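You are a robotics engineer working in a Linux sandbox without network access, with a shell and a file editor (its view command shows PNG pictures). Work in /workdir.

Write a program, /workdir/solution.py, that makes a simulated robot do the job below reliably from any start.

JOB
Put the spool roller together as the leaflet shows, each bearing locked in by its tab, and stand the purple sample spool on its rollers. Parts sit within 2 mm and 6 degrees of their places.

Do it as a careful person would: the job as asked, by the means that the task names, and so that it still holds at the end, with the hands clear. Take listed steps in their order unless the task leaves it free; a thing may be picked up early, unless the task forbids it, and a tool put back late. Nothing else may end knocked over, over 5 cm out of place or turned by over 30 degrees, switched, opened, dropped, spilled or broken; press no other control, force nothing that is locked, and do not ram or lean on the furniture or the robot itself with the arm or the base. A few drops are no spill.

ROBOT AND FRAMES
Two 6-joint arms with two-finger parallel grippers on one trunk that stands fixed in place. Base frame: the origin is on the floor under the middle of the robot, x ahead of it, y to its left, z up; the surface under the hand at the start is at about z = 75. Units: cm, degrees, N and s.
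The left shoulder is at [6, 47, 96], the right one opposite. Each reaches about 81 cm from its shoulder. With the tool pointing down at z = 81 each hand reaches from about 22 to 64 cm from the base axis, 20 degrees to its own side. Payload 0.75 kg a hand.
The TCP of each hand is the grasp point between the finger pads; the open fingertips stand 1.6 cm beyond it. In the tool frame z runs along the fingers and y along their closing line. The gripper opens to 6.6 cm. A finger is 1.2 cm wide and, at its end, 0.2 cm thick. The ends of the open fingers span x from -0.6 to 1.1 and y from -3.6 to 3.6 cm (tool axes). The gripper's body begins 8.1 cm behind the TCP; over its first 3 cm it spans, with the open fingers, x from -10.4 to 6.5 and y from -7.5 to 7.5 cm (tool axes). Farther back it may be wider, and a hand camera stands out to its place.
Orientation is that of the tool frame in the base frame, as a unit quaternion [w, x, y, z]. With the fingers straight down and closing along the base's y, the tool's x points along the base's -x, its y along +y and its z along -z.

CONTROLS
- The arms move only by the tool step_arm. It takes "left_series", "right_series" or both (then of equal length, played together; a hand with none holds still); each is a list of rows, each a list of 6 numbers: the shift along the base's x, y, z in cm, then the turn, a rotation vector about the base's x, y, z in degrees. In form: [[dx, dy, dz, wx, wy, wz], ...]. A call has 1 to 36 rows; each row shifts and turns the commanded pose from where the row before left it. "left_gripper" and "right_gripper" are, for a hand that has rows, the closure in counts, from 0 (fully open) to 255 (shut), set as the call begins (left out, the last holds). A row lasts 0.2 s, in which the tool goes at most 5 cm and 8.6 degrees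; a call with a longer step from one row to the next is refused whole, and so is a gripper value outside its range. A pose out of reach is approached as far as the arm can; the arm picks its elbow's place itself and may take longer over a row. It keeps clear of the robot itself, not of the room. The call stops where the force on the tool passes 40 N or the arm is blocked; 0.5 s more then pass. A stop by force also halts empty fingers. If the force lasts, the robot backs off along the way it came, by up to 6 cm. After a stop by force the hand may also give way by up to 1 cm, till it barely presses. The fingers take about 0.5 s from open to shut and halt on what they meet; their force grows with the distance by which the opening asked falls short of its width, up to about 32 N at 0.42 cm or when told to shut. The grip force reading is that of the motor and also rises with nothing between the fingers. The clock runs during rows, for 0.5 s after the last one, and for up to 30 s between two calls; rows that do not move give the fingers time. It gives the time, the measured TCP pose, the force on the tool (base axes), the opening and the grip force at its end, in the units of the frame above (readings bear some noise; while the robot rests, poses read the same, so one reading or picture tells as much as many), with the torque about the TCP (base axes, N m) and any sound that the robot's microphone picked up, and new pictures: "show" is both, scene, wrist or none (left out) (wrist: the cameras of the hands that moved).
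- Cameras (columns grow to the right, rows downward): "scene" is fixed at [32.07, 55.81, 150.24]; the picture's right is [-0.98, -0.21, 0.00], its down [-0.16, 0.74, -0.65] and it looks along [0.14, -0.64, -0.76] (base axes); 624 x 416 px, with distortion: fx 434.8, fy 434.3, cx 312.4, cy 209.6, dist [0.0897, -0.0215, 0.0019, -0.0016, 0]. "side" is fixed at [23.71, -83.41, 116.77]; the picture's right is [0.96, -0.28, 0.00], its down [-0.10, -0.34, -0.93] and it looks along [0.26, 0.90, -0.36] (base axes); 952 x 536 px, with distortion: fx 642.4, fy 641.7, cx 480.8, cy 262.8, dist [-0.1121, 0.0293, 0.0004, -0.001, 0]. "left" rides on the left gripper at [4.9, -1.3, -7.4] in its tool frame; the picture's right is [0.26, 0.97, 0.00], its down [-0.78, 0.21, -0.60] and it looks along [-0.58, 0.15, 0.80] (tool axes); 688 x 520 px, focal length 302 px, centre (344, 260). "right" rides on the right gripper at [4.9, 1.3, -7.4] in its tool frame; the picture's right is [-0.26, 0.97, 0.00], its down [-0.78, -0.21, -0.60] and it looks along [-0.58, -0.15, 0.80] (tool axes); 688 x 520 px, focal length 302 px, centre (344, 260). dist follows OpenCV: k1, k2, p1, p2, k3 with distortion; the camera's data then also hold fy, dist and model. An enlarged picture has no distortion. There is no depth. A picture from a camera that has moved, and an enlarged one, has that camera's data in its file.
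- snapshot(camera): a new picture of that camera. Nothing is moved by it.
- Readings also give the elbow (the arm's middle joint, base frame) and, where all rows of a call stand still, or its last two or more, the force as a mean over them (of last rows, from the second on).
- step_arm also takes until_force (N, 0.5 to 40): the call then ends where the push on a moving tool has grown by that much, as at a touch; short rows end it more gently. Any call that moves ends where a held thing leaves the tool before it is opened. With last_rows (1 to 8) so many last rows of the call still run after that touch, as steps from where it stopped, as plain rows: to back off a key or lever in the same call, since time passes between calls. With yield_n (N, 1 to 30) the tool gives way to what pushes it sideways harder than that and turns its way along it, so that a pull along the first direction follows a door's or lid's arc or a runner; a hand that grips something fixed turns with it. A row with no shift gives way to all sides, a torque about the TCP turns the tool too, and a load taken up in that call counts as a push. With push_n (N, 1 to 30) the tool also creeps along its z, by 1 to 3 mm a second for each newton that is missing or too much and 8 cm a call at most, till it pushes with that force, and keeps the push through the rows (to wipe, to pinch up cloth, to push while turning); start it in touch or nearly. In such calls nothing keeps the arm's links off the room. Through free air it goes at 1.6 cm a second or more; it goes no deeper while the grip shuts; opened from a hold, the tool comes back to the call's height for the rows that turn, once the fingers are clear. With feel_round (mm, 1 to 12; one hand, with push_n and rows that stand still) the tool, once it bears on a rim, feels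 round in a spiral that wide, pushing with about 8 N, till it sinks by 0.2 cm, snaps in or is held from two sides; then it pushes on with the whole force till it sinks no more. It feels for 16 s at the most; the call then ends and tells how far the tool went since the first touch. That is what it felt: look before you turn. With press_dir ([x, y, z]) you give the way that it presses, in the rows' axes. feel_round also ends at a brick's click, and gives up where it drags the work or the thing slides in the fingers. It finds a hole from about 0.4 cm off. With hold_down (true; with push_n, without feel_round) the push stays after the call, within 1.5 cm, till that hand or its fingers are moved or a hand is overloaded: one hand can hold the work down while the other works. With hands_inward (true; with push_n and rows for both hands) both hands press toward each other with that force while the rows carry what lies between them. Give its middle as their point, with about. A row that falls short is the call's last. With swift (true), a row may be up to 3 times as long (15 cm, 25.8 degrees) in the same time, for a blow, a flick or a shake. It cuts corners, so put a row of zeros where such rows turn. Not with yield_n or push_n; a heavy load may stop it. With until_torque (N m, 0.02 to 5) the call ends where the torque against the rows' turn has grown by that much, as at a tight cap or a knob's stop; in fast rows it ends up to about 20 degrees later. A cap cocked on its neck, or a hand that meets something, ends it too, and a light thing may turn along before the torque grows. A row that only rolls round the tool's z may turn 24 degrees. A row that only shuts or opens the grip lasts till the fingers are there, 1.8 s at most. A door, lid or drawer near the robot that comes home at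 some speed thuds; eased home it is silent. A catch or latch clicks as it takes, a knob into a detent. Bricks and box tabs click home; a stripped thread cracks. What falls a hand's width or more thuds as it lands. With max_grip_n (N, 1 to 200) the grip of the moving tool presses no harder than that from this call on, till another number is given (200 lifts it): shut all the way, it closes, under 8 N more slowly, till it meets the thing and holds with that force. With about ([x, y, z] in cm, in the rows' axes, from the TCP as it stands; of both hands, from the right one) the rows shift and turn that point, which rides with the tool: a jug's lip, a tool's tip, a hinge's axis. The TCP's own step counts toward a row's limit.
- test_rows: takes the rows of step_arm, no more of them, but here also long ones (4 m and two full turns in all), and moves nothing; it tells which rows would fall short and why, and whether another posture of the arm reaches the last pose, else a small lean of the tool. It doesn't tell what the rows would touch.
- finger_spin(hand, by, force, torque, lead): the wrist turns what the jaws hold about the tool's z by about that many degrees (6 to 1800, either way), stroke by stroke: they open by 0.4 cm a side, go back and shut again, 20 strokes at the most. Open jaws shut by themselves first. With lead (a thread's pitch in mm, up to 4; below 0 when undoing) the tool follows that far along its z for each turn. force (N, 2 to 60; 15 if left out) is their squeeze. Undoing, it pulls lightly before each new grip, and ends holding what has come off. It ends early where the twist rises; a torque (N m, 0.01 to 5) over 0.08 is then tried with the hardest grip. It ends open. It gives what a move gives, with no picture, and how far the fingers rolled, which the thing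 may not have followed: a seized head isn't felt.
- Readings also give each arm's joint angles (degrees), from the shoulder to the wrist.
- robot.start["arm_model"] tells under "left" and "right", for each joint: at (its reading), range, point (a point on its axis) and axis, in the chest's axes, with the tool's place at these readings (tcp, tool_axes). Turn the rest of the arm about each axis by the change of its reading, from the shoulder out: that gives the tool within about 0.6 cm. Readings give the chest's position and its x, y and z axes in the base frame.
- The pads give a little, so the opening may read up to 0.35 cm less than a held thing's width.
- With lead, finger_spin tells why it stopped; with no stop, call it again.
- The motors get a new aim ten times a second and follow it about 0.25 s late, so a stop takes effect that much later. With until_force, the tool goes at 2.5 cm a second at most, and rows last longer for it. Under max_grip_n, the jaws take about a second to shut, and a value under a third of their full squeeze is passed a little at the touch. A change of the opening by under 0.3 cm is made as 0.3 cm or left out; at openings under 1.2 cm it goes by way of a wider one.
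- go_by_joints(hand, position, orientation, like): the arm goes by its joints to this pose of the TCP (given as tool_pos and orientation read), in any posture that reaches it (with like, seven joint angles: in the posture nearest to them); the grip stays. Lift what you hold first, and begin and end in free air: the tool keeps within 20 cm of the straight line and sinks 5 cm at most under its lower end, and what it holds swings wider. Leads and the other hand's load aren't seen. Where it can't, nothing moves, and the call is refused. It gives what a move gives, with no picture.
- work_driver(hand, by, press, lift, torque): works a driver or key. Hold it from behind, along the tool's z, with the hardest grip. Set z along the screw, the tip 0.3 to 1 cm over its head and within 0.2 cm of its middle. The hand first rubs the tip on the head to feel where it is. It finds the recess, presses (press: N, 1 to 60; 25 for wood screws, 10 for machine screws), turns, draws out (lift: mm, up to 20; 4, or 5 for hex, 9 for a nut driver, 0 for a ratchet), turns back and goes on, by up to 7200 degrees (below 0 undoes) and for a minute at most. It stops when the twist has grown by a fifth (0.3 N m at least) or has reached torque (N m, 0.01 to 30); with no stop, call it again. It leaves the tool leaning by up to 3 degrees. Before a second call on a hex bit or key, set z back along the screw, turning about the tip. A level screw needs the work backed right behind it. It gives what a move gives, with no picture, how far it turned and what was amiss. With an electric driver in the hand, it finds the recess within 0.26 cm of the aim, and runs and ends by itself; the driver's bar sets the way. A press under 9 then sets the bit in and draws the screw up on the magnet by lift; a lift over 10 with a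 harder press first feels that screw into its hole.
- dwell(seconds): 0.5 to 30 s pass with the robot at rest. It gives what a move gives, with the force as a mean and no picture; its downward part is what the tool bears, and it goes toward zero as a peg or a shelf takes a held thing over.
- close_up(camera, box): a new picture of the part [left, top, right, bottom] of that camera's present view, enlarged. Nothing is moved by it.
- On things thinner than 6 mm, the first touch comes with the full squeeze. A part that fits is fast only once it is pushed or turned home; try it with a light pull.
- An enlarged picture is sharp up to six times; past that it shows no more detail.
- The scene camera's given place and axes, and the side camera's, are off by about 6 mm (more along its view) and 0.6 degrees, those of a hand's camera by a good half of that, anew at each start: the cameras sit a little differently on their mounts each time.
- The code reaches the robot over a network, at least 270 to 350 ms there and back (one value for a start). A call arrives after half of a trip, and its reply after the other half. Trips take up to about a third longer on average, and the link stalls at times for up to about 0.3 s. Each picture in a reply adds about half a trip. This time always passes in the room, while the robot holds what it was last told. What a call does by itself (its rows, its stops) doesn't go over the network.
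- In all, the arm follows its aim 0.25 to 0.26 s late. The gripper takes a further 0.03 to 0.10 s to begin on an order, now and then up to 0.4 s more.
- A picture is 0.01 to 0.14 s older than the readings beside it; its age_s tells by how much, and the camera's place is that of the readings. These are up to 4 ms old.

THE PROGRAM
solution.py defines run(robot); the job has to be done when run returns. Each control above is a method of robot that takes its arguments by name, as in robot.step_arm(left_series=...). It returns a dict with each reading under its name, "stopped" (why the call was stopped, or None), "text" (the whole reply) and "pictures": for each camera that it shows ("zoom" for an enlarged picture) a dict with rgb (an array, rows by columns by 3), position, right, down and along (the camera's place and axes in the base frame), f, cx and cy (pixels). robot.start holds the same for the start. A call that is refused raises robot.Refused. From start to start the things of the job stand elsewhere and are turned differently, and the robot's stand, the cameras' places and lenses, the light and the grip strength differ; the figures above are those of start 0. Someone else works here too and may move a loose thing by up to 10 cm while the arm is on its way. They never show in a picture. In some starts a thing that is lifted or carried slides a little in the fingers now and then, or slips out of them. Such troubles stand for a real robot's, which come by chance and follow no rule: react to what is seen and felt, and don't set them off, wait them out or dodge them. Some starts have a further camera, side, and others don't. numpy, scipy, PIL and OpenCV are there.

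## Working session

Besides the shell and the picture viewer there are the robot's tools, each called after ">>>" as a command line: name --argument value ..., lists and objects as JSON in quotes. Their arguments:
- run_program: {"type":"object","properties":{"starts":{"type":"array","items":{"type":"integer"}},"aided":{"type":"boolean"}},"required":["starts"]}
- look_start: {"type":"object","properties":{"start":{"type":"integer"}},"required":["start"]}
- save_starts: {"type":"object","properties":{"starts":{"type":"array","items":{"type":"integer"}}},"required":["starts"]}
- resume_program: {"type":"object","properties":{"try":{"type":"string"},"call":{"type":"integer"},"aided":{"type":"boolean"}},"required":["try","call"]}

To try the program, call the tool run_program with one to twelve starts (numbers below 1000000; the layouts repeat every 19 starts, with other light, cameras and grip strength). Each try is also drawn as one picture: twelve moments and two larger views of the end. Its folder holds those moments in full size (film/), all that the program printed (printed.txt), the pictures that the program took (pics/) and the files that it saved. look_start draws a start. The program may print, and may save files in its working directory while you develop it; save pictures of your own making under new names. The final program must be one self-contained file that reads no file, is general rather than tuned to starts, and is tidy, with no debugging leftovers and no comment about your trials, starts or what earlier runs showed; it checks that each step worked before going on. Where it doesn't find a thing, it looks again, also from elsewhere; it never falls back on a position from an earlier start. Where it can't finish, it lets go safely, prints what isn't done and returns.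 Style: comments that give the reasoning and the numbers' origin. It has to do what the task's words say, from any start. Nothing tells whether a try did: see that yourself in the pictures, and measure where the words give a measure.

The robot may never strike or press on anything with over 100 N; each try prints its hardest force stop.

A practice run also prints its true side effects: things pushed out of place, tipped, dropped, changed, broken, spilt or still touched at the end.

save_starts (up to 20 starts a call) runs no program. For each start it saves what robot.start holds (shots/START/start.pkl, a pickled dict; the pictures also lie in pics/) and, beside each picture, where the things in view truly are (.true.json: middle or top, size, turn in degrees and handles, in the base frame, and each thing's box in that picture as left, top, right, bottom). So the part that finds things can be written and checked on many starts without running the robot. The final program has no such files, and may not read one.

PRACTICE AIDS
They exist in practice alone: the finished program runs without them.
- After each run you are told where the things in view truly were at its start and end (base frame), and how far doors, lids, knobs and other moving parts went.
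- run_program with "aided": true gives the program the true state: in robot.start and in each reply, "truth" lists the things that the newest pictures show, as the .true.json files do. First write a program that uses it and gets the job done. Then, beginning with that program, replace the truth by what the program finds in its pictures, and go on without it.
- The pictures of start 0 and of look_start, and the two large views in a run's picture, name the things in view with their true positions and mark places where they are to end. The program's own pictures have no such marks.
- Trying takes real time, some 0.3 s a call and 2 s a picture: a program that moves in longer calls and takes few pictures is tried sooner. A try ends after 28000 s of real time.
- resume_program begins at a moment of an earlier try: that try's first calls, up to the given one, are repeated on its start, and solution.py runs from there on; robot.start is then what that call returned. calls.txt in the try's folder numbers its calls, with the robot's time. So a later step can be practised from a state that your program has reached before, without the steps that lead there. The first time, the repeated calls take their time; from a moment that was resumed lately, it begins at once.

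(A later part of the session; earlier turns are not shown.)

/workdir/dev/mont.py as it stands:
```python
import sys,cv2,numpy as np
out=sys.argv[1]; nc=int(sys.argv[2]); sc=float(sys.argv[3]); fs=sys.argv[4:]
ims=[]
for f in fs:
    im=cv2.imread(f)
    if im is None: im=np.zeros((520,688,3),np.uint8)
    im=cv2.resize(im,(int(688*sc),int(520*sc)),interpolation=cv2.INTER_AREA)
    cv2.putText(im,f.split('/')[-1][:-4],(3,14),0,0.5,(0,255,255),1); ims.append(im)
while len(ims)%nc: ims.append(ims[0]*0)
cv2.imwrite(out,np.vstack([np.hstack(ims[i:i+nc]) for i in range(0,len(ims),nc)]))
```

```bash
cd /workdir/dev; cat src/90_job.py
```

```text
# ------------------------------------------------------------------------------------------ The job

# From the shapes: how high over its seat a part first meets the rim of what it goes into.
RIMS = {FRAME: 0.9, ROLLER: 2.9, BEARING: 0.5, TAB: 2.2, GUIDE: 0.9, SPOOL: 0.44}
# Offsets to try at a rim, round a hole or across a slot. The rims' chamfers catch a part from 1.5 mm off,
# and the errors of the part in the hand and of its place add up to 3 mm at worst.
ROUND = [(0, 0)] * 2 + [*polygon(0, 0.1, 4), (0, 0), *polygon(0, 0.18, 6), (0, 0), *polygon(0, 0.28, 8)]
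ACROSS = [(0, y) for y in (0, 0.14, -0.14, 0, 0.28, -0.28, 0.14, -0.14, 0.4, -0.4)]
# Pushing fingers lean by 48 degrees: their tips then pass over the cradle, and the hand clears the bench.
PUSH_WAY = rot((-48, 0, 0)) @ -UP
# The two tool poses, in a bearing's axes, that lay the tips' edge level across its face.
PUSHES = [grasp_pose(np.array([0, 0.45, -0.11]), m * np.cross(X, PUSH_WAY), PUSH_WAY, 0) for m in (1, -1)]
# A bearing is short for its width: pushed at its middle it tips over, and then binds like a drawer.
# So it is pushed low, and in rounds, as it comes free when the push lets up: (height, righting, force).
PUSH_ROUNDS = ((-0.3, 3, 1), (-0.45, 3, 2), (0, 0, 2), (-0.3, 0, 4))
# This far out and up, a pushing hand's camera has the whole bearing in view.
STAND_BY = (4.5, 2.8)


class Pusher:
    """One hand's shut fingertips before a bearing.

    Places are in the axes of the housing, and tell where the bearing's middle would be if it touched the tips.
    """

    def __init__(self, arm, place, base):
        self.arm, self.axis = arm, base @ place.T @ pose(at=-CRADLE_Y * Y)
        self.stance = min(PUSHES, key=lambda P: strain(arm, self.axis @ P))
        self.out, self.trim, self.spot = place.out, np.zeros(3), np.zeros(3)
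        self.proud = -(inv(place.T) @ place.thing.seat)[:3, 1] * (1, 0, 1)

    def choose_spot(self, height, righting):
        """Push at that height, and toward where a canted bearing stands proud; cradle and rails set the limits."""
        self.spot = np.clip(height * UP + righting * self.proud, (-0.2, 0, -0.45), (0.2, 0, 0.5))

    def tool(self, out, up=0.0):
        return self.axis @ pose(at=self.spot + self.trim + (0, out, up)) @ self.stance

    @property
    def tip(self):
        return (inv(self.axis) @ self.arm.tool @ inv(self.stance))[:3, 3]


def push(pushers, step, force):
    """Move both tips in by step, and press with force besides; gives their mean distance from the frames' middles."""
    play({p.arm: p.arm.pressing(p.tool(p.tip[1] - step), -force * p.axis[:3, 1]) for p in pushers})
    for p in pushers:
        # A tip that strays from its spot is steered back by about half of that.
        p.trim -= (p.tip - p.spot) * (0.6, 0, 0.5)
    return np.mean([p.tip[1] for p in pushers])


class Job(Hands):
    """Building the spool roller."""

    def __init__(self, robot):
        super().__init__(robot)
        self.foot = Place(BASE, np.eye(4), [])
        self.groups = leaflet(self.foot)
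        self.places = [self.foot, *itertools.chain(*self.groups)]

    @property
    def base(self):
        return self.foot.thing

    def built(self):
        return [thing for thing in self.things if thing.seat is not None]

    def set_base(self, T):
        """Note where the base is, and with it all that is built on it."""
        for thing in self.built():
            thing.T = T @ thing.seat

    def place_base(self):
        """Stand the base between the trays with its slots pointing ahead, so that each arm has one frame's side."""
        if self.missing([BASE]):
            self.survey()
        base, = self.all(BASE)
        (x, y), (u, v) = (tray[:2, 3] for tray in self.trays)
        # Near the robot, where leaning hands still reach it from both sides, but clear of the bench's edge.
        middle = (max(min(x, u) - 3.4, 34), (y + v) / 2 - np.clip((y + v) / 2, -1.5, 1.5), TABLE)
        # Farther out, the guide's hole has to be at the near end to be in reach.
        goals = [pose((0, 0, turn), middle) for turn in ((0, 180) if middle[0] < 42 else (0,))]

        def handy():
            steps = [apart(goal, base.T) for goal in goals]
            return any(norm(step[:3]) < 3 and abs(step[5]) < 15 for step in steps)

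        if self.holder() and self.holder().held is not base and not handy():
            self.put_aside(self.holder())
        if any(arm.held is base for arm in self.arms) or not handy():
            self.put_down(self.holder() or self.fetch(BASE, goals), goals)
        if not handy():
            raise Failed('the base does not stand where both arms can work at it')
        self.foot.thing, base.seat = base, np.eye(4)

    def holder(self):
        """The arm that holds a part, if any; never do both."""
        return next((arm for arm in self.arms if arm.held), None)

    def facing(self, thing):
        """The arm on a built-in part's side of the base, which can look into the housings there."""
        return self.left if thing.centre[1] > self.base.centre[1] else self.right

    def see_assembly(self, arm, anchors, reach=1.2, turns=(0, -4, 4)):
        """Find what is built so far, and then the anchors alone; gives whether both show."""
        # A part that may sit wrongly would draw the fit away.
        built = [place.thing for place in self.places if place.thing and not place.unchecked]
        whole = joined(FRAME if len(built) > 1 else BASE, [(t.shape, t.seat) for t in built])
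        part = joined(anchors[0].kind, [(place.thing.shape, place.thing.seat) for place in anchors])
        picture = arm.picture(carry(self.base.T, part.shape.centre), part.shape.radius + reach)
        guesses = [about(self.base.centre, (0, 0, turn)) @ level(self.base.T, TABLE) for turn in turns]
        T, _, share = picture.match(whole, guesses, reach, self.blockers(arm, picture, *built), 2)
        if share < 0.6:
            return False
        self.set_base(T)
        # The base lies flat, but a frame sways in its slot.
        start, sway = (level(T, T[2, 3]), 0.2) if part.name == 'base' else (T, 2)
        T, info, share = picture.best_fit(part, [start], [spread([0.2, 0.2, 0.2, sway, sway, 2])],
                                          self.blockers(arm, picture, *(place.thing for place in anchors)))
        if share < 0.6:
            return False
        self.set_base(fuse(level(T, TABLE), spread([1, 1, 0.08, 1, 1, 5]), T, info)[0])
        return True

    def locate(self, arm, anchors):
        """See the assembly from where the arm is, or from beside that if the load is in the way."""
        here, things = arm.tool, [place.thing for place in anchors]
        T = self.vantage(arm, here, Group([(t.shape, t.seat) for t in things]), self.base.T, 0.4, *things)
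        if norm(T[:3, 3] - here[:3, 3]) > 1:
            self.travel(arm, T, alone=False)
        if self.see_assembly(arm, anchors):
            return
        # Someone may have moved it by 10 cm, so it is sought from high up. Its two ends look
        # too much alike from there, so the one that has turned less is taken for the same.
        for turn, arm in itertools.product((10, 170, 80, -70), sorted(self.arms, key=lambda arm: bool(arm.held))):
            if self.view(arm, self.base.centre, arm.sight(self.base.centre, turn, 20), 36):
                if self.see_assembly(arm, [self.foot], 12, sorted(range(-88, 89, 8), key=abs)):
                    if len(self.built()) == 1:
                        # While nothing stands on it, it can be put back.
                        self.base.seat, self.foot.thing = None, None
                    raise Failed('the base did not show where it had been')
        raise Failed('the base is not to be found')

    def tool_for(self, arm, place, *by, motion=np.eye(4)):
        """The tool's pose that has the held part so far from its place, in the place's axes, after a motion."""
        return self.base.T @ place.T @ pose(at=by) @ motion @ inv(arm.hold)

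    def offset(self, arm, place, motion=np.eye(4)):
        """How far the held part is from its place, in the place's axes: the converse of tool_for."""
        return (inv(self.base.T @ place.T) @ arm.tool @ arm.hold @ inv(motion))[:3, 3]

    def line_up(self, arm, place):
        """See where the place is now, and hover over it."""
        self.locate(arm, place.anchors)
        T = self.tool_for(arm, place, 0, 0, RIMS[place.kind] + 2)
        if norm(T[:3, 3] - arm.tool[:3, 3]) > 1:
            self.travel(arm, T)

    def aim_anew(self, arm, place):
        """Lift the part, and measure it and its place once more."""
        arm.move(self.tool_for(arm, place, 0, 0, RIMS[place.kind] + 2), speed=1)
        if not self.see_hold(arm):
            raise Failed(f'the {place.kind.name} has slid')
        self.line_up(arm, place)

    def lean_on(self, arm, place, T, force):
        """Go to the tool pose T, and push on from there with a force in the place's axes."""
        play({arm: arm.pressing(T, (self.base.T @ place.T)[:3, :3] @ force, 5)})

    def peck(self, arm, place, offsets, motion=np.eye(4)):
        """Lower the part on its place, at one offset after the other, till it sinks past the rim."""
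        rim, trim, doubt = RIMS[place.kind], np.zeros(2), 0
        for offset in offsets:
            if doubt >= 4:
                self.aim_anew(arm, place)
                doubt = 0
            # The joints scatter by as much as the offsets differ; trim takes out what the hand misses by.
            for _ in range(3):
                x, y = offset - trim
                arm.move(self.tool_for(arm, place, x, y, rim + 0.8, motion=motion), speed=1, rest=1)
                arm.glide(self.tool_for(arm, place, x, y, rim + 0.15, motion=motion))
                miss = self.offset(arm, place, motion)[:2] - offset
                if norm(miss) > 0.6:
                    raise Failed(f'the {place.kind.name} is held off its place')
                trim += 0.6 * miss
                if norm(miss) < 0.15:
                    break
            arm.glide(self.tool_for(arm, place, x, y, rim - 0.55, motion=motion))
            # On the rim the part stays up, in the opening it follows: half of the way tells them apart.
            if self.offset(arm, place, motion)[2] > rim - 0.28:
                # On one end of a frame, more than this would turn it in the fingers.
                arm.press(-(3.5 if place.kind is FRAME else 5) * UP)
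            sunk = rim - self.offset(arm, place, motion)[2]
            if sunk > 0.28:
                return
            # A part that has sunk only a little may have moved in the fingers.
            doubt += 4 if sunk > 0.15 else 1
        raise Failed(f'the {place.kind.name} does not go in')

    def straight_in(self, arm, place):
        """Put the guide into its hole, or the spool between the rollers' flanges."""
        self.peck(arm, place, ROUND)
        self.seat(arm, place)

    def centre_in(self, arm, place):
        """Stand the spool on the rollers, midway between their flanges: it has nearly 3 mm of play to each side."""
        self.straight_in(arm, place)
        x, y, z = self.offset(arm, place)
        # Lifted by a third of the flanges' height, it is laid against one pair and then the other.
        stops = []
        for side in (1, -1):
            self.lean_on(arm, place, self.tool_for(arm, place, x, y + 0.5 * side, z + 0.15), 0.5 * side * Y)
            stops.append(self.offset(arm, place)[1])
        y = middle = np.mean(stops)
        for _ in range(4):
            arm.glide(self.tool_for(arm, place, x, y, z + 0.15))
            arm.glide(self.tool_for(arm, place, x, y, z - 0.1))
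            miss = self.offset(arm, place)[1] - middle
            if abs(miss) < 0.06:
                break
            y -= 0.6 * miss
        if self.offset(arm, place)[2] > z + 0.2:
            raise Failed('the spool stands on a flange')

    def end_in(self, arm, place):
        """Put a frame in: one end dips into the slot and is laid against the slot's end; then the other follows.

        That leaves only the way across the slot to be found by trying.
        """
        def motion(side, x, tilt):
            """The first end so far beyond its place, and the other one raised."""
            return pose(at=x * side * X) @ about((5.2 * side, 0, 0), (0, tilt * side, 0))

        def tool(side, y, x, tilt):
            return self.tool_for(arm, place, 0, y, RIMS[FRAME] - 0.55, motion=motion(side, x, tilt))

        # Tilted by 5 degrees, the second end stays 9 mm higher and so over the rim.
        side = min((1, -1), key=lambda side: strain(arm, tool(side, 0, -0.5, 5)))
        self.peck(arm, place, ACROSS, motion(side, -0.5, 5))
        y = self.offset(arm, place)[1]
        # 1 N holds it to the slot's end, and is too little to push the base along.
        for x, tilt, down in ((-0.1, 5, 0), (0.1, 4, 0), (0.1, 1.5, 0.5), (0.05, 0, 1.5)):
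            self.lean_on(arm, place, tool(side, y, x, tilt), (side, 0, -down))
        self.seat(arm, place)

    def tilt_in(self, arm, place):
        """Put a roller in: one flange goes first and is laid against its frame, which leaves room for the other.

        The flanges have 1.7 mm of play between the frames; tilted by 12 degrees, the second is still over the top.
        """
        def tool(side, up, tilt, y):
            """The first flange so high over its seat, and so far toward the middle."""
            return self.tool_for(arm, place, 0, y * side, up, motion=about((0, -3 * side, 0), (tilt * side, 0, 0)))

        side = min((1, -1), key=lambda side: strain(arm, tool(side, 2.1, 12, 0)))
        arm.move(tool(side, 3.3, 12, 0.15))
        arm.settle(tool(side, 3.3, 12, 0.15), carry(arm.hold, (0, -3 * side, -1.3)))
        for step in ((2.1, 12, 0.15), (2.05, 12, -0.2), (1.9, 0, -0.15), (1.0, 0, -0.05)):
            arm.glide(tool(side, *step))
        # A flange that stands on a frame keeps the roller 2.9 cm up.
        if self.offset(arm, place)[2] > 2.3:
            raise Failed('the roller does not go in')
        self.seat(arm, place)

    def cradle(self, arm, place):
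        """Set the bearing on its cradle, as far in as the rails let the fingers.

        It goes in just above the cradle and then straight down: dragged, it would turn in the fingers.
        """
        tips = np.vstack([finger_sections(side)[0] for side in (-1, 1)])
        inmost = CRADLE_Y + carry(inv(arm.hold), tips)[:, 1].min()
        # The tips keep 1.3 mm off the rails; more than 1 mm out, the bearing would topple off the cradle's end.
        wanted = np.array([0, np.clip(RAILS_Y + 0.13 - inmost, 0.02, 0.1)])
        arm.move(self.tool_for(arm, place, 0, 0.6, 2.2), rest=1)
        arm.move(self.tool_for(arm, place, 0, 0.5, 0.8), speed=0.8)
        x, y = wanted
        # Each try corrects half of the last one's miss, and is a little easier to satisfy.
        for slack in (0.07, 0.09, 0.11, 0.13, 0.15):
< truncated lines 280-293 >
...b in: one corner dips in first and finds the frame's face and its post; then the other follows.

        The channel is only 0.5 mm wider and 0.6 mm thicker than the blade, less than the joints scatter.
        """
        def tool(side, x, y, dip, tilt, swing=0.0):
            """The first corner so far toward its post, out and under the rim; the other one raised and swung out."""
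            turn = np.array([0, tilt, -swing]) * side
            return self.tool_for(arm, place, x * side, y, RIMS[TAB] - dip, motion=about((1.5 * side, 0, 0), turn))

        def corner():
            """Where that corner has got to, in the same terms; z is negative under the rim."""
            tab = inv(self.base.T @ place.T) @ arm.tool @ arm.hold
            return carry(tab, (1.5 * side, 0, 0)) * (side, 1, 1) - (1.5, 0, RIMS[TAB])

        # Tilted by 18 degrees, the second corner stays 9 mm higher and so over the rails.
        side = min((1, -1), key=lambda side: strain(arm, tool(side, 0, 0, 0, 18)))
        # How far the tab hangs out of the fingers shows by a touch on top of the frame.
        arm.move(tool(side, -0.4, -TAB_Y, -0.9, 18), speed=1.5)
        arm.settle(tool(side, -0.4, -TAB_Y, -0.9, 18))
        arm.glide(tool(side, -0.4, -TAB_Y, 0.35, 18))
        arm.hold = inv(arm.tool) @ shifted(arm.tool @ arm.hold, -np.clip(corner()[2], -0.2, 0.6) * UP)
        # The corner goes down in the open between the lips, where a miss of 3 mm does no harm.
        arm.glide(tool(side, -0.4, -TAB_Y, -0.6, 18), tool(side, -0.75, 0.45, -0.6, 18), speed=0.6)
        arm.settle(tool(side, -0.75, 0.45, -0.6, 18), carry(arm.hold, (1.5 * side, 0, 0)))
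        arm.glide(tool(side, -0.75, 0.45, 0.55, 18), speed=0.35)
        # The frame sways in its slot, by up to 4 mm at the top, before it stops the blade.
        face = 0.3
        for count in range(6):
            self.lean_on(arm, place, tool(side, -0.75, face - 0.18, 0.55, 18), -0.4 * Y)
            before, face = face, corner()[1]
            # Friction in the joints can feel like the face, so a stop well short of it has to be repeated.
            if face > before - 0.08 and (face < 0.1 or count > 1):
                break
        if not -0.75 < face < 0.35 or corner()[2] > -0.25:
            raise Failed('the tab does not find the face of the frame')
        # 1 N holds the blade to its post; twice that would push the base along.
        hug = np.array([0.9 * side, -0.4, 0])
        self.lean_on(arm, place, tool(side, -0.15, face, 0.55, 18), hug)
        # The second corner clears its post from a tilt of 10 degrees on, if swung from 1 degree in to 2 out.
        for swing in (0.7, 3, -1.5, 5):
            for x, dip, tilt in ((-0.08, 0.42, 10), (-0.03, 0.42, 5), (-0.03, 0.85, 3.5)):
                self.lean_on(arm, place, tool(side, x, face, dip, tilt, swing), hug)
            if corner()[2] < -0.42:
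                break
        else:
            raise Failed('the tab does not go in')
        self.lean_on(arm, place, tool(side, 0, face + 0.05, 1.1, 0, swing / 2), -UP)
        if corner()[2] > -0.75:
            # It stands on the bearing, 5 mm under the rim: lift it, and go down along the rails' lips instead.
            for dip, down in ((0.3, 0), (1.1, 1)):
                self.lean_on(arm, place, tool(side, 0, face + 0.3, dip, 0), (0, 0.6, -down))
        # Outside the lips the blade would be 6 mm from the face.
        if corner()[1] > face + 0.5:
            raise Failed('the tab is not between its rails')
        self.seat(arm, place)

    def seat(self, arm, place):
        """Go down to the seat in steps too short to build up much force, and rock the part if it binds."""
        x, y, top = self.offset(arm, place)
        for z in np.linspace(top, -0.2, 1 + math.ceil(abs(top + 0.2) / 0.8))[1:]:
            arm.glide(self.tool_for(arm, place, x, y, z), speed=0.35)
            if self.offset(arm, place)[2] > z + 0.45:
                break
        # 1.5 N sideways frees the part and is too little to shift the base, which the 6 N hold down.
        for x, y in ((0, 0), (1, 0), (-1, 0), (0, 1), (0, -1), (0, 0)):
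            if self.offset(arm, place)[2] < 0.15:
                return
            arm.press(self.base.T[:3, :3] @ (1.5 * x, 1.5 * y, -6))
        # Less than this may be a slide in the fingers. Drawn out again, a part that is home could
        # wedge and take the whole assembly along; so it is let go, and the picture decides.
        if self.offset(arm, place)[2] > 0.8:
            raise Failed(f'the {place.kind.name} does not go down')

    def build_in(self, group):
        """Put one more part of this group at its place."""
        free, kind = [place for place in group if not place.thing], group[0].kind
        goals = [self.base.T @ place.T for place in free]
        arm = self.holder() or self.fetch(kind, goals)
        place, thing = free[self.bring(arm, goals, RIMS[kind] + 2)], arm.held
        self.line_up(arm, place)
        ways_in = {FRAME: self.end_in, ROLLER: self.tilt_in, BEARING: self.cradle, TAB: self.corner_in,
                   GUIDE: self.straight_in, SPOOL: self.centre_in}
        ways_in[kind](arm, place)
        self.let_go(arm)
        place.thing, thing.seat = thing, place.T
        self.inspect(arm, place)

    def sits(self, arm, place):
        """Whether a picture shows the part at its place, or None if it shows too little of it.

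        A bearing may be anywhere along its cradle, and canted. The spool has play between the
        rollers' flanges, but leans only where it stands on one of them.
        """
        thing, kind, T0 = place.thing, place.kind, self.base.T @ place.T
        picture = arm.picture(thing.centre, thing.shape.radius + 1.1)
        others = self.blockers(arm, picture, thing)
        # With the four deviations allowed below, any other part may be 3 mm or 8 degrees off. The slots
        # leave it less than that, and a part that has not gone in is off by 5 mm or more.
        starts, slide, cant = [np.eye(4)], 0.08, 2
        if kind is BEARING:
            ways = [(y, 0, 0) for y in np.arange(BEARING_Y, 1.9, 0.27)] + [(0.5, *turn) for turn in polygon(0, 13, 8)]
            starts, slide, cant = [pose((x, 0, z), (y - CRADLE_Y) * Y) for y, x, z in ways], 2, 20
        elif kind is FRAME:
            # With one end left on the rim, its other end would still fit.
            starts += [about((5.2 * side, 0, 0), (0, 5.5 * side, 0)) for side in (1, -1)]
        elif kind is SPOOL:
            starts, slide, cant = [pose(at=y * Y) for y in (-0.2, 0, 0.2)], 0.15, 0.6
        fit = picture.best_fit(kind, [T0 @ T for T in starts], [spread([0.05, 0.1, 0.05, 3, 3, 3], T0)], others)

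        def believed(view):
            # In the shade an empty housing is as red as a seal, and has a round edge too.
            return (picture.shows(kind, fit[0], fit[2], others, view)
                    and (kind is not BEARING or picture.steely(fit[0], others)))

        if kind is BEARING and not believed(0):
            # On the cradle it may also lean against the rails, or on the stub.
            slumped = [T0 @ pose((x, 0, z)) for x in (-20, 10, 25, 40) for z in (-25, 0, 25)]
            fit = max(fit, picture.match(kind, slumped, 0.8, others), key=lambda fit: picture.merit(kind, fit, others))
        T, misfit = fuse(T0, spread([0.08, slide, 0.08, cant, cant, cant], T0), *fit[:2])
        if misfit > 4 or not believed(0.3):
            return None if picture.in_view(kind.shape, fit[0], others) < 0.36 else False
        if kind is BEARING:
            thing.seat = inv(self.base.T) @ T
            self.set_base(self.base.T)
        return True

    def inspect(self, arm, place):
        """Check that a part sits at its place, from other sides too if need be; else note where it is."""
        thing, place.unchecked, doubts = place.thing, True, 0
        # First from where the hand is, if that shows enough; then from outside the part's own frame.
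        for turn in (None, -40, 10, -80):
            if turn is None:
                view, hiding = View(arm.tool @ arm.mount), arm.fingers() + self.bodies(thing)
                if norm(view.camera[:3, 3] - thing.centre) > 30 or view.in_view(thing.shape, thing.T, hiding) < 0.25:
                    continue
            else:
                arm = self.facing(thing)
                if not self.view(arm, thing.centre, arm.sight(thing.centre, turn, 38), 14 + 2 * thing.shape.radius):
                    continue
            self.locate(arm, place.anchors)
            verdict = self.sits(arm, place)
            if verdict:
                doubts = 0
                break
            doubts += verdict is False
        place.unchecked = False
        if doubts:
            place.thing, thing.seat = None, None
            if not self.look(arm, thing, 1.5):
                self.find_again(thing)
            raise Failed(f'the {thing.kind.name} does not sit right')

    def stand_by(self, pushers):
        """Bring each hand before the bearing on its side; the nearer one first, as it is in the other's way."""
        for p in sorted(pushers, key=lambda p: norm((p.arm.tool[:3, 3] - self.base.centre)[:2])):
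            self.travel(p.arm, p.tool(*STAND_BY), alone=False)

    def push_home(self, pair):
        """Push two facing bearings in with both hands at once, so that the base stays where it is."""
        pair, pushers = sorted(pair, key=lambda place: -place.thing.centre[1]), []
        self.stand_by([Pusher(arm, place, self.base.T) for arm, place in zip(self.arms, pair)])
        for arm, place in zip(self.arms, pair):
            self.inspect(arm, place)
            pushers.append(Pusher(arm, place, self.base.T))
        self.stand_by(pushers)
        for p in pushers:
            p.choose_spot(*PUSH_ROUNDS[0][:2])
            p.arm.move(p.tool(p.out + 1.6, 1.0), gap=0, rest=3)
            p.arm.move(p.tool(p.out + 0.6), speed=1)
            p.arm.settle(p.tool(p.out + 0.6))
        for height, righting, force in PUSH_ROUNDS:
            least, idle = math.inf, 0
            for p in pushers:
                p.choose_spot(height, righting)
            # Steps of 3 mm along the cradle and of 1.4 mm in the pocket, till two in a row gain nothing.
            while idle < 2:
                out = push(pushers, 0.3 if 1.2 < least < math.inf else 0.14, force if idle else 0.3)
                least, idle = min(least, out), idle + 1 if out > least - 0.04 else 0
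            push(pushers, -0.3, 0)
            if least < BEARING_Y - 0.03:
                break
        for p in pushers:
            p.arm.glide(p.tool(max(1.5, p.tip[1] + 0.5), 0.4), speed=0.5)
            p.arm.move(p.tool(*STAND_BY))
            p.arm.grip(OPEN)
        # The push squeezes the frames too, which may shift the other pair.
        self.inspect_bearings()
        if not all(place.home for place in pair):
            raise Failed('a bearing does not go home')

    def inspect_bearings(self):
        """Measure how far in each bearing is that has been set."""
        for place in self.places:
            if place.kind is BEARING and place.thing:
                self.inspect(self.facing(place.thing), place)

    def get_ready(self):
        """Calibrate the arms and find all parts."""
        for arm in self.arms:
            arm.take_aim()
        for arm in self.arms:
            self.park(arm)
            arm.find_skew()
        self.calibrate()
        self.survey()

    def next_step(self):
        """The first thing in the leaflet's order that is not done, as a function, or None."""
        if not self.trays:
            return self.get_ready
        if not self.base:
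            return self.place_base
        for place in self.places:
            if place.unchecked:
                return functools.partial(self.inspect, self.facing(place.thing), place)
        for group in self.groups:
            if not all(place.thing for place in group):
                return functools.partial(self.build_in, group)
            if not all(place.home for place in group):
                return functools.partial(self.push_home, group)
        return None

    def recover(self, failures):
        """Draw back from where a step failed, and see to a part that is lost or won't go in.

        After every third failure in a row, a held part is laid down, to be taken afresh. A tab is
        after each: it may have turned in the fingers, which the camera can't tell.
        """
        for arm in self.arms:
            thing, T = arm.held, arm.tool
            if thing and arm.gap < arm.grasp.width / 2:
                arm.put_off()
                thing.T = thing.kind.settled(thing.T, self.floor(thing.centre, thing.kind))
                arm.move(shifted(T, 3 * UP), speed=1)
                self.find_again(thing)
            elif T[2, 3] < TABLE + 9 or clearance(arm.body(T, arm.gap), self.bodies()) < 1:
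                arm.move(shifted(T, 3 * UP) if thing else back_off(T, 4), speed=1)
        kind = self.holder() and self.holder().held.kind
        if kind is TAB or (kind and failures % 3 == 0):
            self.put_aside(self.holder())
            if kind is TAB and failures:
                # A bearing that has crept out would bar the tab's way.
                self.inspect_bearings()

    def work(self):
        """Do step after step; one that fails is taken up again from what is seen then.

        It gives up after ten failures in a row, which is three fresh grasps, or after thirty in all.
        """
        in_a_row = 0
        for _ in range(30):
            try:
                if in_a_row:
                    self.recover(in_a_row)
                while step := self.next_step():
                    step()
                    in_a_row = 0
                return
            except Exception as trouble:
                print('Trying again:', trouble)
                in_a_row += 1
                if in_a_row > 9:
                    return

    def leave(self):
        """Lay down what a hand still holds, and take both hands out of the way."""
        for _ in range(3):
            try:
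                if self.next_step():
                    self.recover(0)
                for arm in sorted(self.arms, key=lambda arm: abs(arm.tool[1, 3])):
                    self.park(arm)
                return
            except Exception as trouble:
                print('While drawing back:', trouble)

    def undone(self):
        """How many parts of each name are not at their places."""
        return collections.Counter(place.kind.name for place in self.places
                                   if not place.thing or place.unchecked or not place.home)


def run(robot):
    job = Job(robot)
    job.work()
    job.leave()
    if job.undone():
        print('Not in place:', ', '.join(f'{count} x {name}' for name, count in job.undone().items()))
    else:
        print('The spool roller is put together, and the spool stands on its rollers.')
```

```bash
cd /workdir/runs; python3 ../dev/mont.py /tmp/m.png 4 0.5 050_start204/pics/{749,750,753,762,764,782,783,786,787,790,817,818}_zoom.png
```

```text
(no output)
```

View /tmp/m.png

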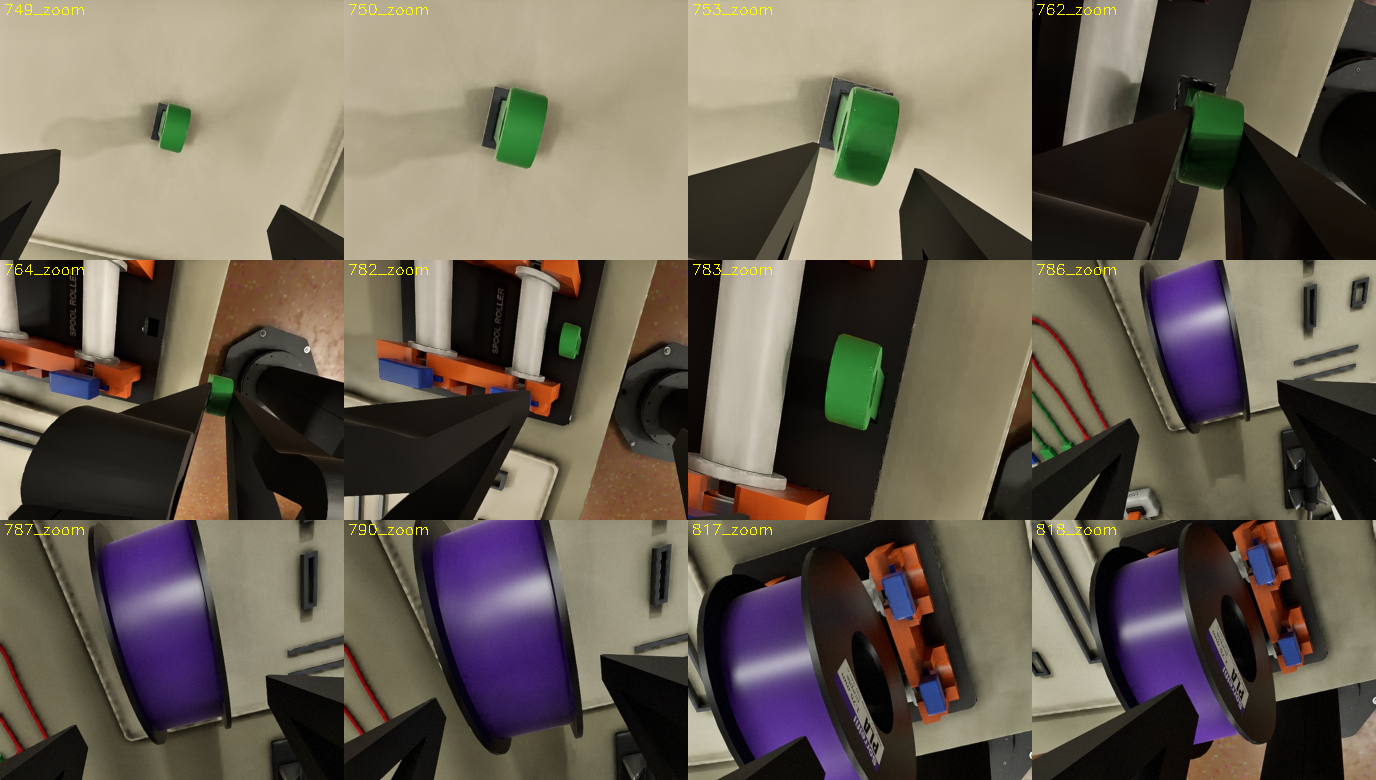

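```bash
cd /workdir/dev; cat src/70_cell.py
```

```text
# ------------------------------------------------------------------------------ Looking and finding

class Failed(Exception):
    """A step did not work."""


class Bench:
    """Both arms and what is known of the things on the bench: moving, looking and finding."""

    def __init__(self, robot):
        self.robot = robot
        self.arms = self.left, self.right = Arm(robot, 'left'), Arm(robot, 'right')
        self.things, self.trays, self.walls = [], [], [(TRUNK, np.eye(4))]

    def all(self, kind):
        return [thing for thing in self.things if thing.kind is kind]

    def other(self, arm):
        return self.right if arm is self.left else self.left

    def bodies(self, *without):
        """All obstacles as (shape, pose), but for these things and those in the hands."""
        skip = [*without] + [arm.held for arm in self.arms]
        fixtures = [(shape, tray @ T) for tray, members in zip(self.trays, FIXTURES) for shape, T in members]
        return [(t.shape, t.T) for t in self.things if t not in skip] + fixtures + self.walls

    def floor(self, point, kind):
        """The height of what lies under such a part at a point: the base, a tray, or else the bench."""
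        if kind is not BASE and any(np.abs(carry(inv(base.T), point)[:2]).max() < 6.5 for base in self.all(BASE)):
            return TABLE + BASE_TOP
        inside = [np.abs(carry(inv(tray), point)[:2] - (0, TRAY_Y)) < (10, 16.5) for tray in self.trays]
        return TRAY_FLOOR if not self.trays or np.all(inside, axis=1).any() else TABLE

    def front(self):
        """The trays' near edge; the bench ends 2 cm before it."""
        return min([tray[0, 3] for tray in self.trays] or [23]) - 10.2

    def travel(self, arm, goal, alone=True):
        """Go up, across by the joints and down to goal, no higher than clearance needs; an empty hand opens."""
        other = self.other(arm)
        # Hands that are 45 cm apart can't meet with their bodies or forearms.
        if alone and norm(other.tool[:2, 3] - goal[:2, 3]) < 45:
            self.park(other)
        start, others = arm.tool, self.bodies() + other.body(other.tool, other.gap)
        gap, ways = arm.gap if arm.held else OPEN, []
        for height in min(start[2, 3], goal[2, 3]) + np.array([0, 2, 4, 7, 10, 14, 19, 25]):
            high_start, high_goal = (shifted(T, UP * max(0, height - T[2, 3])) for T in (start, goal))
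            a, b = arm.joints_for(high_start), arm.joints_for(high_goal)
            n = math.ceil(max(np.abs(b - a).max() / 8, norm(high_goal[:3, 3] - high_start[:3, 3]) / 2, 1))
            path = arm.line(high_start) if high_start[2, 3] > start[2, 3] else []
            path += [a + (b - a) * (i + 1) / n for i in range(n)]
            path += arm.line(goal, high_goal) if high_goal[2, 3] > goal[2, 3] else []
            short = 0.0
            for T in map(arm.tool_at, path):
                # The arm trails its aim by a good centimetre at speed; near the ends it is slow.
                wanted = min(1.5, 0.3 * norm(T[:3, 3] - start[:3, 3]), 0.3 * norm(T[:3, 3] - goal[:3, 3]))
                short += wanted - clearance(arm.body(T, gap), others, wanted) if wanted > 0.1 else 0
            ways.append((short, path))
            if short < 0.01:
                break
        path = min(ways, key=lambda way: way[0])[1]
        # A row may be 5 cm long; a load goes more gently.
        arm.follow(path, 3.0 if arm.held else 4.0, rest=3, gap=None if arm.held else OPEN)

    def park(self, arm):
        """Take a hand to its own side, high over the bench and clear of all that the other one does."""
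        goal = pose(DOWN, (27, 36 * arm.side, 103))
        if norm(arm.tool[:3, 3] - goal[:3, 3]) > 3:
            self.travel(arm, goal, alone=False)

    def view(self, arm, target, way, distance):
        """Bring the camera to about that way and distance from target; gives False if the arm can't."""
        # The target is to show 6 cm beyond the TCP, where the fingers hide nothing.
        eye = arm.mount[:3, 3]
        line = unit(np.array([PAD_X, 0, 6.0]) - eye)
        poses = []
        for yaw, pitch, roll in itertools.product(range(-180, 180, 20), range(-30, 51, 10), (-25, 0, 25)):
            R = rot((0, 0, yaw)) @ rot((0, -pitch, 0)) @ rot((roll, 0, 0)) @ DOWN
            T = pose(R, target - R @ (eye + line * distance))
            off = angle(-R @ line, way)
            if off < 35 and T[2, 3] > TABLE + 10:
                poses.append((off + 0.1 * abs(roll) + 0.04 * np.abs(arm.joints_for(T) - arm.q).max(), T))
        others = self.bodies()
        for _, T in sorted(poses, key=lambda p: p[0]):
            if arm.room(T) > 2 and clearance(arm.body(T, OPEN), others, 3) >= 3:
                self.travel(arm, T)
                return True
        return False

    def blockers(self, arm, picture, *without):
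        """What may hide a thing from this arm's camera."""
        other = self.other(arm)
        return picture.fingers + self.bodies(*without) + other.body(other.tool, other.gap)

    def rested(self, kind, picture, fit, others):
        """A pose seen, made exact by the floor that the part rests on, unless it leans on something."""
        T, info, share = fit
        middle = carry(T, kind.shape.centre)
        resting = kind.settled(T, self.floor(middle, kind))
        fused, misfit = fuse(resting, spread([2, 2, 0.07, 1, 1, 20]), T, info)
        if misfit < 4:
            return fused
        # Distance is what a picture tells worst: try the pose on the floor that lies on the same sight line.
        low = carry(resting, kind.shape.centre)
        resting = shifted(resting, picture.on_level(picture.project(middle), low[2]) - low)
        fitted, _, fitting = picture.fit(kind.shape, resting, spread([0.3, 0.3, 0.003, 0.1, 0.1, 5]), others, 6, kind)
        as_good = (fitting > share - 0.08 and picture.shows(kind, fitted, fitting, others, 0.35)
                   and not kind.overlaps(fitted, others))
        if as_good or (middle[2] < low[2] - 0.5 and share < 0.85):
            return fitted
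        # It leans, then; but it does not reach under its floor.
        foot = min(carry(T, kind.shape.points), key=lambda point: point[2])
        sunk = max(0, self.floor(foot, kind) - foot[2])
        return shifted(T, picture.on_level(picture.project(middle), middle[2] + sunk) - middle)

    def look(self, arm, thing, reach, picture=None):
        """Find a loose thing again within reach of where it was, from where the arm is."""
        kind = thing.kind
        picture = picture or arm.picture(thing.centre, kind.shape.radius + 0.3 + reach)
        others = self.blockers(arm, picture, thing)
        guesses = [about(thing.centre, (0, 0, yaw)) @ T for yaw in (0, -10, 10)
                   for T in (thing.T, kind.settled(thing.T, self.floor(thing.centre, kind)))]
        T, _, share = fit = picture.match(kind, guesses, reach, others)
        if not picture.shows(kind, T, share, others, 0.35):
            return False
        thing.T = self.rested(kind, picture, fit, others)
        return True

    def look_round(self, arm, thing):
        """Find a thing again, and its tray and neighbours, which the fingers have to pass."""
        picture = arm.picture(thing.centre, thing.shape.radius + 4)
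        for i, (tray, members) in enumerate(zip(self.trays, FIXTURES)):
            # The trays are loose, and slip by up to 4 mm when a frame is drawn out of its holder.
            if norm(carry(tray, (0, TRAY_Y, 0)) - thing.centre) < 15:
                holders = joined(TAB, [member for member in members if member[0] is not TRAY])
                others = picture.fingers + [(t.shape, t.T) for t in self.things]
                T, info, share = picture.match(holders, [tray], 0.8, others, 1)
                if share > 0.6:
                    self.trays[i] = level(fuse(tray, spread([0.4, 0.4, 0.05, 0.3, 0.3, 1]), T, info)[0], TRAY_FLOOR)
        for near in self.things:
            gap = norm(near.centre - thing.centre) - thing.shape.radius - near.shape.radius
            if near is not thing and near.seat is None and gap < 2:
                self.look(arm, near, 0.8, picture)
        return self.look(arm, thing, 1.2)

    def vantage(self, arm, T, shape, U, enough, *without):
        """T, or a pose beside it, from which the camera sees enough of a shape at U past fingers and load."""
        other, gap, seen = self.other(arm), arm.gap if arm.held else OPEN, []
        others = self.bodies() + other.body(other.tool, other.gap)
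        for by in [(0, 0, 0)] + [(*p, r / 3) for r in (3, 6, 9) for p in polygon(0, r, 8)]:
            V = shifted(T, by)
            if not seen or (arm.room(V) > 0 and clearance(arm.body(V, gap), others, 0.7) >= 0.7):
                hiding = arm.fingers(V, gap) + arm.load(V) + self.bodies(*without)
                seen.append((View(V @ arm.mount).in_view(shape, U, hiding), V))
                if seen[-1][0] > enough:
                    break
        return max(seen, key=lambda s: s[0])[1]

    def recognise(self, arm, kind, poses, reach):
        """Take an enlarged picture of a likely place, and note the part if it is there."""
        picture = arm.picture(carry(poses[0], kind.shape.centre), kind.shape.radius + reach)
        others = self.blockers(arm, picture)
        T, _, share = fit = picture.match(kind, poses, reach, others)
        if kind is BASE and share > 0.6:
            # Only the square hole tells the base's two ends apart.
            quarters = [T @ pose((0, 0, turn)) for turn in (0, 90, 180, 270)]
            T, _, share = fit = picture.best_fit(kind, quarters, [LOOSE], others)
        if not picture.shows(kind, T, share, others, 0.55 if kind is BEARING else 0.65):
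            return None
        # The floor of the room can pass for a seal or a frame, but its colour does not end at the outline.
        spill = picture.spill(kind, T, others)
        if (kind is BEARING and spill > 0.28) or (kind is FRAME and spill > 0.2 and share < 0.85):
            return None
        T = self.rested(kind, picture, fit, others) if self.trays else T
        # A part that lines up with a known one of its kind is that one, seen again.
        beyond = 2 * carry(T, kind.inside) - picture.camera[:3, 3]
        if (picture.hidden(beyond, [(t.shape, t.T) for t in self.all(kind)]).mean() > 0.35
                or kind.overlaps(T, [(t.shape, t.T) for t in self.things])):
            return None
        self.things.append(Thing(kind, T))
        return self.things[-1]

    def scan(self, arm, target, kinds, radius=13):
        """Look for the missing parts of these kinds in a picture round target."""
        picture = arm.picture(target, radius)
        hands = self.blockers(arm, picture, *self.things)
        for kind in self.missing(kinds):
            # The trays are found by the frames, which stand upright in their holders till they are taken.
            rests = kind.rests if self.trays else kind.rests[:1]
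            for pixel in picture.candidates(kind):
                floor = self.floor(picture.on_level(pixel, TABLE + BASE_TOP + kind.height / 2), kind)
                middle = picture.on_level(pixel, floor + kind.height / 2)
                # The floor of the room, in front of the bench, is reddish too.
                if (not self.missing([kind]) or middle[0] < self.front() - 2 or norm((middle - target)[:2]) > radius
                        or picture.hidden(middle[None], [(t.shape, t.T) for t in self.things] + hands)[0]):
                    continue
                others = self.blockers(arm, picture)
                poses = stood_at((*middle[:2], floor), rests, 12)
                T, _, share = picture.match(kind, poses, 0.6 * kind.shape.radius + 0.4, others)
                # A hint is enough here, as the enlarged picture decides.
                if (share > 0.55 and picture.in_view(kind.shape, T, others) > 0.3
                        and picture.coloured(kind, T, others) > (0.1 if kind.painted else 0.45)):
                    poses = stood_at((*carry(T, kind.shape.centre)[:2], floor), rests, 12)
                    self.recognise(arm, kind, [T] + poses, 0.3 * kind.shape.radius + 0.5)

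    def missing(self, kinds=PARTS):
        """Those of the kinds of which fewer parts are known than the leaflet lists."""
        return [kind for kind in kinds if len(self.all(kind)) < PARTS[kind]]

    def hunt(self, kinds, targets, radius=13, distance=30, rounds=4):
        """Look at these places, from a new side in each round, till no part of these kinds is missing."""
        for turn, target in itertools.product(range(rounds), targets):
            if not self.missing(kinds):
                break
            for arm in sorted(self.arms, key=lambda arm: (bool(arm.held), norm(target - arm.shoulder))):
                if self.view(arm, target, arm.sight(target, (-45, 135, 10, 80)[turn], 25), distance):
                    self.scan(arm, target, kinds, radius)
                    break
        return not self.missing(kinds)

    def find_again(self, thing):
        """Hunt for a thing that is not where it was: there first, then in wider and wider rings."""
        self.things.remove(thing)
        middle, known = np.r_[thing.centre[:2], TABLE + 1], list(self.things)
        # A picture covers 13 cm round its target, and someone may have moved the thing by 10.
        for radius, count in ((0, 1), (9, 4), (20, 8)):
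            targets = [np.maximum(middle + np.r_[p, 0], (self.front() + 4, -99, 0)) for p in polygon(0, radius, count)]
            if self.hunt([thing.kind], targets, rounds=2):
                found = min((t for t in self.things if t not in known), key=lambda t: norm(t.centre - middle))
                thing.T = found.T
                self.things[self.things.index(found)] = thing
                return
        raise Failed(f'a {thing.kind.name} is not to be found')

    def calibrate(self):
        """Find the two frames, and from many views of them what each arm's readings are off by."""
        # Together these wide views cover all of the bench that the hands reach.
        places = ((42, 14), (42, -18), (50, 0), (34, 0), (42, 28), (42, -32))
        if not self.hunt([FRAME], [np.array([x, y, TABLE + 3.0]) for x, y in places], radius=22, distance=40):
            raise Failed('the two side frames are not to be found')
        frames = sorted(self.all(FRAME), key=lambda frame: -frame.centre[1])
        calibration, marks = Calibration(self.arms), {}
        # Views are (turn, tilt, distance). Eight with the hand turned and tilted in all ways fix an
        # arm's errors; two of the other arm's frame then put both arms into the same world.
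        own = ((0, 30, 24), (50, 20, 19), (100, 40, 26), (75, 5, 22),
               (30, 50, 24), (-20, 10, 30), (-70, 25, 22), (-120, 10, 20))
        across = ((0, 35, 36), (-30, 40, 40))
        for arm, frame, views in ((self.left, frames[0], own), (self.right, frames[1], own),
                                  (self.right, frames[0], across), (self.left, frames[1], across)):
            good = 0
            for turn, tilt, distance in views * 2:
                if good == len(views):
                    break
                if not self.view(arm, frame.centre, arm.sight(frame.centre, -turn, tilt), distance):
                    continue
                # Till two views are in, the hand's error of up to 6 degrees puts the frame 3 cm off.
                reach = 3.5 if good < 2 else 1.2
                picture = arm.picture(frame.centre, 5.3 + reach)
                turned = [about(frame.centre, (0, 0, yaw)) @ frame.T for yaw in (-10, -5, 0, 5, 10)]
                T, _, share = picture.match(FRAME, turned, reach, picture.fingers, 3)
                T, info, share = picture.fit(FRAME.shape, T, spread([1, 1, 1, 4, 4, 4]),
                                             picture.fingers + [(FRAME_HOLDER, T)], 5)
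                if share < SURE:
                    before = frame.centre
                    self.find_again(frame)
                    # A frame that someone has moved is a new mark.
                    if norm(frame.centre - before) > (4 if good < 2 else 1):
                        marks.pop(frame, None)
                    continue
                if frame not in marks:
                    marks[frame] = calibration.add_mark(FRAME.settled(T, TRAY_FLOOR))
                calibration.add_view(arm, marks[frame], picture.camera, T, info, spread([0.015] * 3 + [0.08] * 3))
                calibration.solve()
                for thing, mark in marks.items():
                    thing.T = calibration.marks[mark][0]
                good += 1
                if views is own and good in (6, 8):
                    self.view_fingers(arm, calibration, 3.0 if good == 6 else OPEN)
            if good < len(views) // 2:
                raise Failed(f'the {arm.name} camera has too few good views of a frame')
        self.trays = [level(frame.T, TRAY_FLOOR) for frame in frames]
        self.walls.append((CLUTTER, pose(at=(max(tray[0, 3] for tray in self.trays), 0, 0))))

    def view_fingers(self, arm, calibration, gap):
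        """The fingertips in the picture tell where the camera sits on the hand."""
        if gap < OPEN:
            arm.grip(gap)
        picture = arm.picture(carry(arm.tool, (0.3, 0, 0.6)), max(2.4, 0.375 * gap + 1))
        T, info, share = picture.fit(fingertips_shape(arm.gap), arm.tool, spread([0.15] * 3 + [0.4] * 3), reach=12)
        if share > 0.8:
            # So small a shape tells its place well, but hardly its turn.
            calibration.add_view(arm, None, picture.camera, T, info, spread([0.01, 0.01, 0.03, 0.4, 0.4, 0.4]))
            calibration.solve()

    def survey(self):
        """Find all parts that are missing: on the trays, and the base between them."""
        between = (self.trays[0][:3, 3] + self.trays[1][:3, 3]) / 2
        # Two pictures cover a tray. Only what is still missing then is sought from other sides, and farther off.
        for tray in self.trays[::-1]:
            self.hunt(PARTS, [carry(tray, (0, y, 1)) for y in (21, 9)], rounds=1)
        self.hunt([BASE], [between + (x, y, 1) for x, y in ((6, 0), (14, 0), (6, 7), (6, -7))], 18, 34)
        targets = [carry(tray, (0, y, 1)) for tray in self.trays[::-1] for y in (10, 22)]
        if not self.hunt(PARTS, targets):
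            self.hunt(PARTS, [t + (x, 0, 0) for t in [between] + targets for x in (-9, 9)], rounds=2)
        if self.missing():
            raise Failed('not to be found: ' + ', '.join(kind.name for kind in self.missing()))
```

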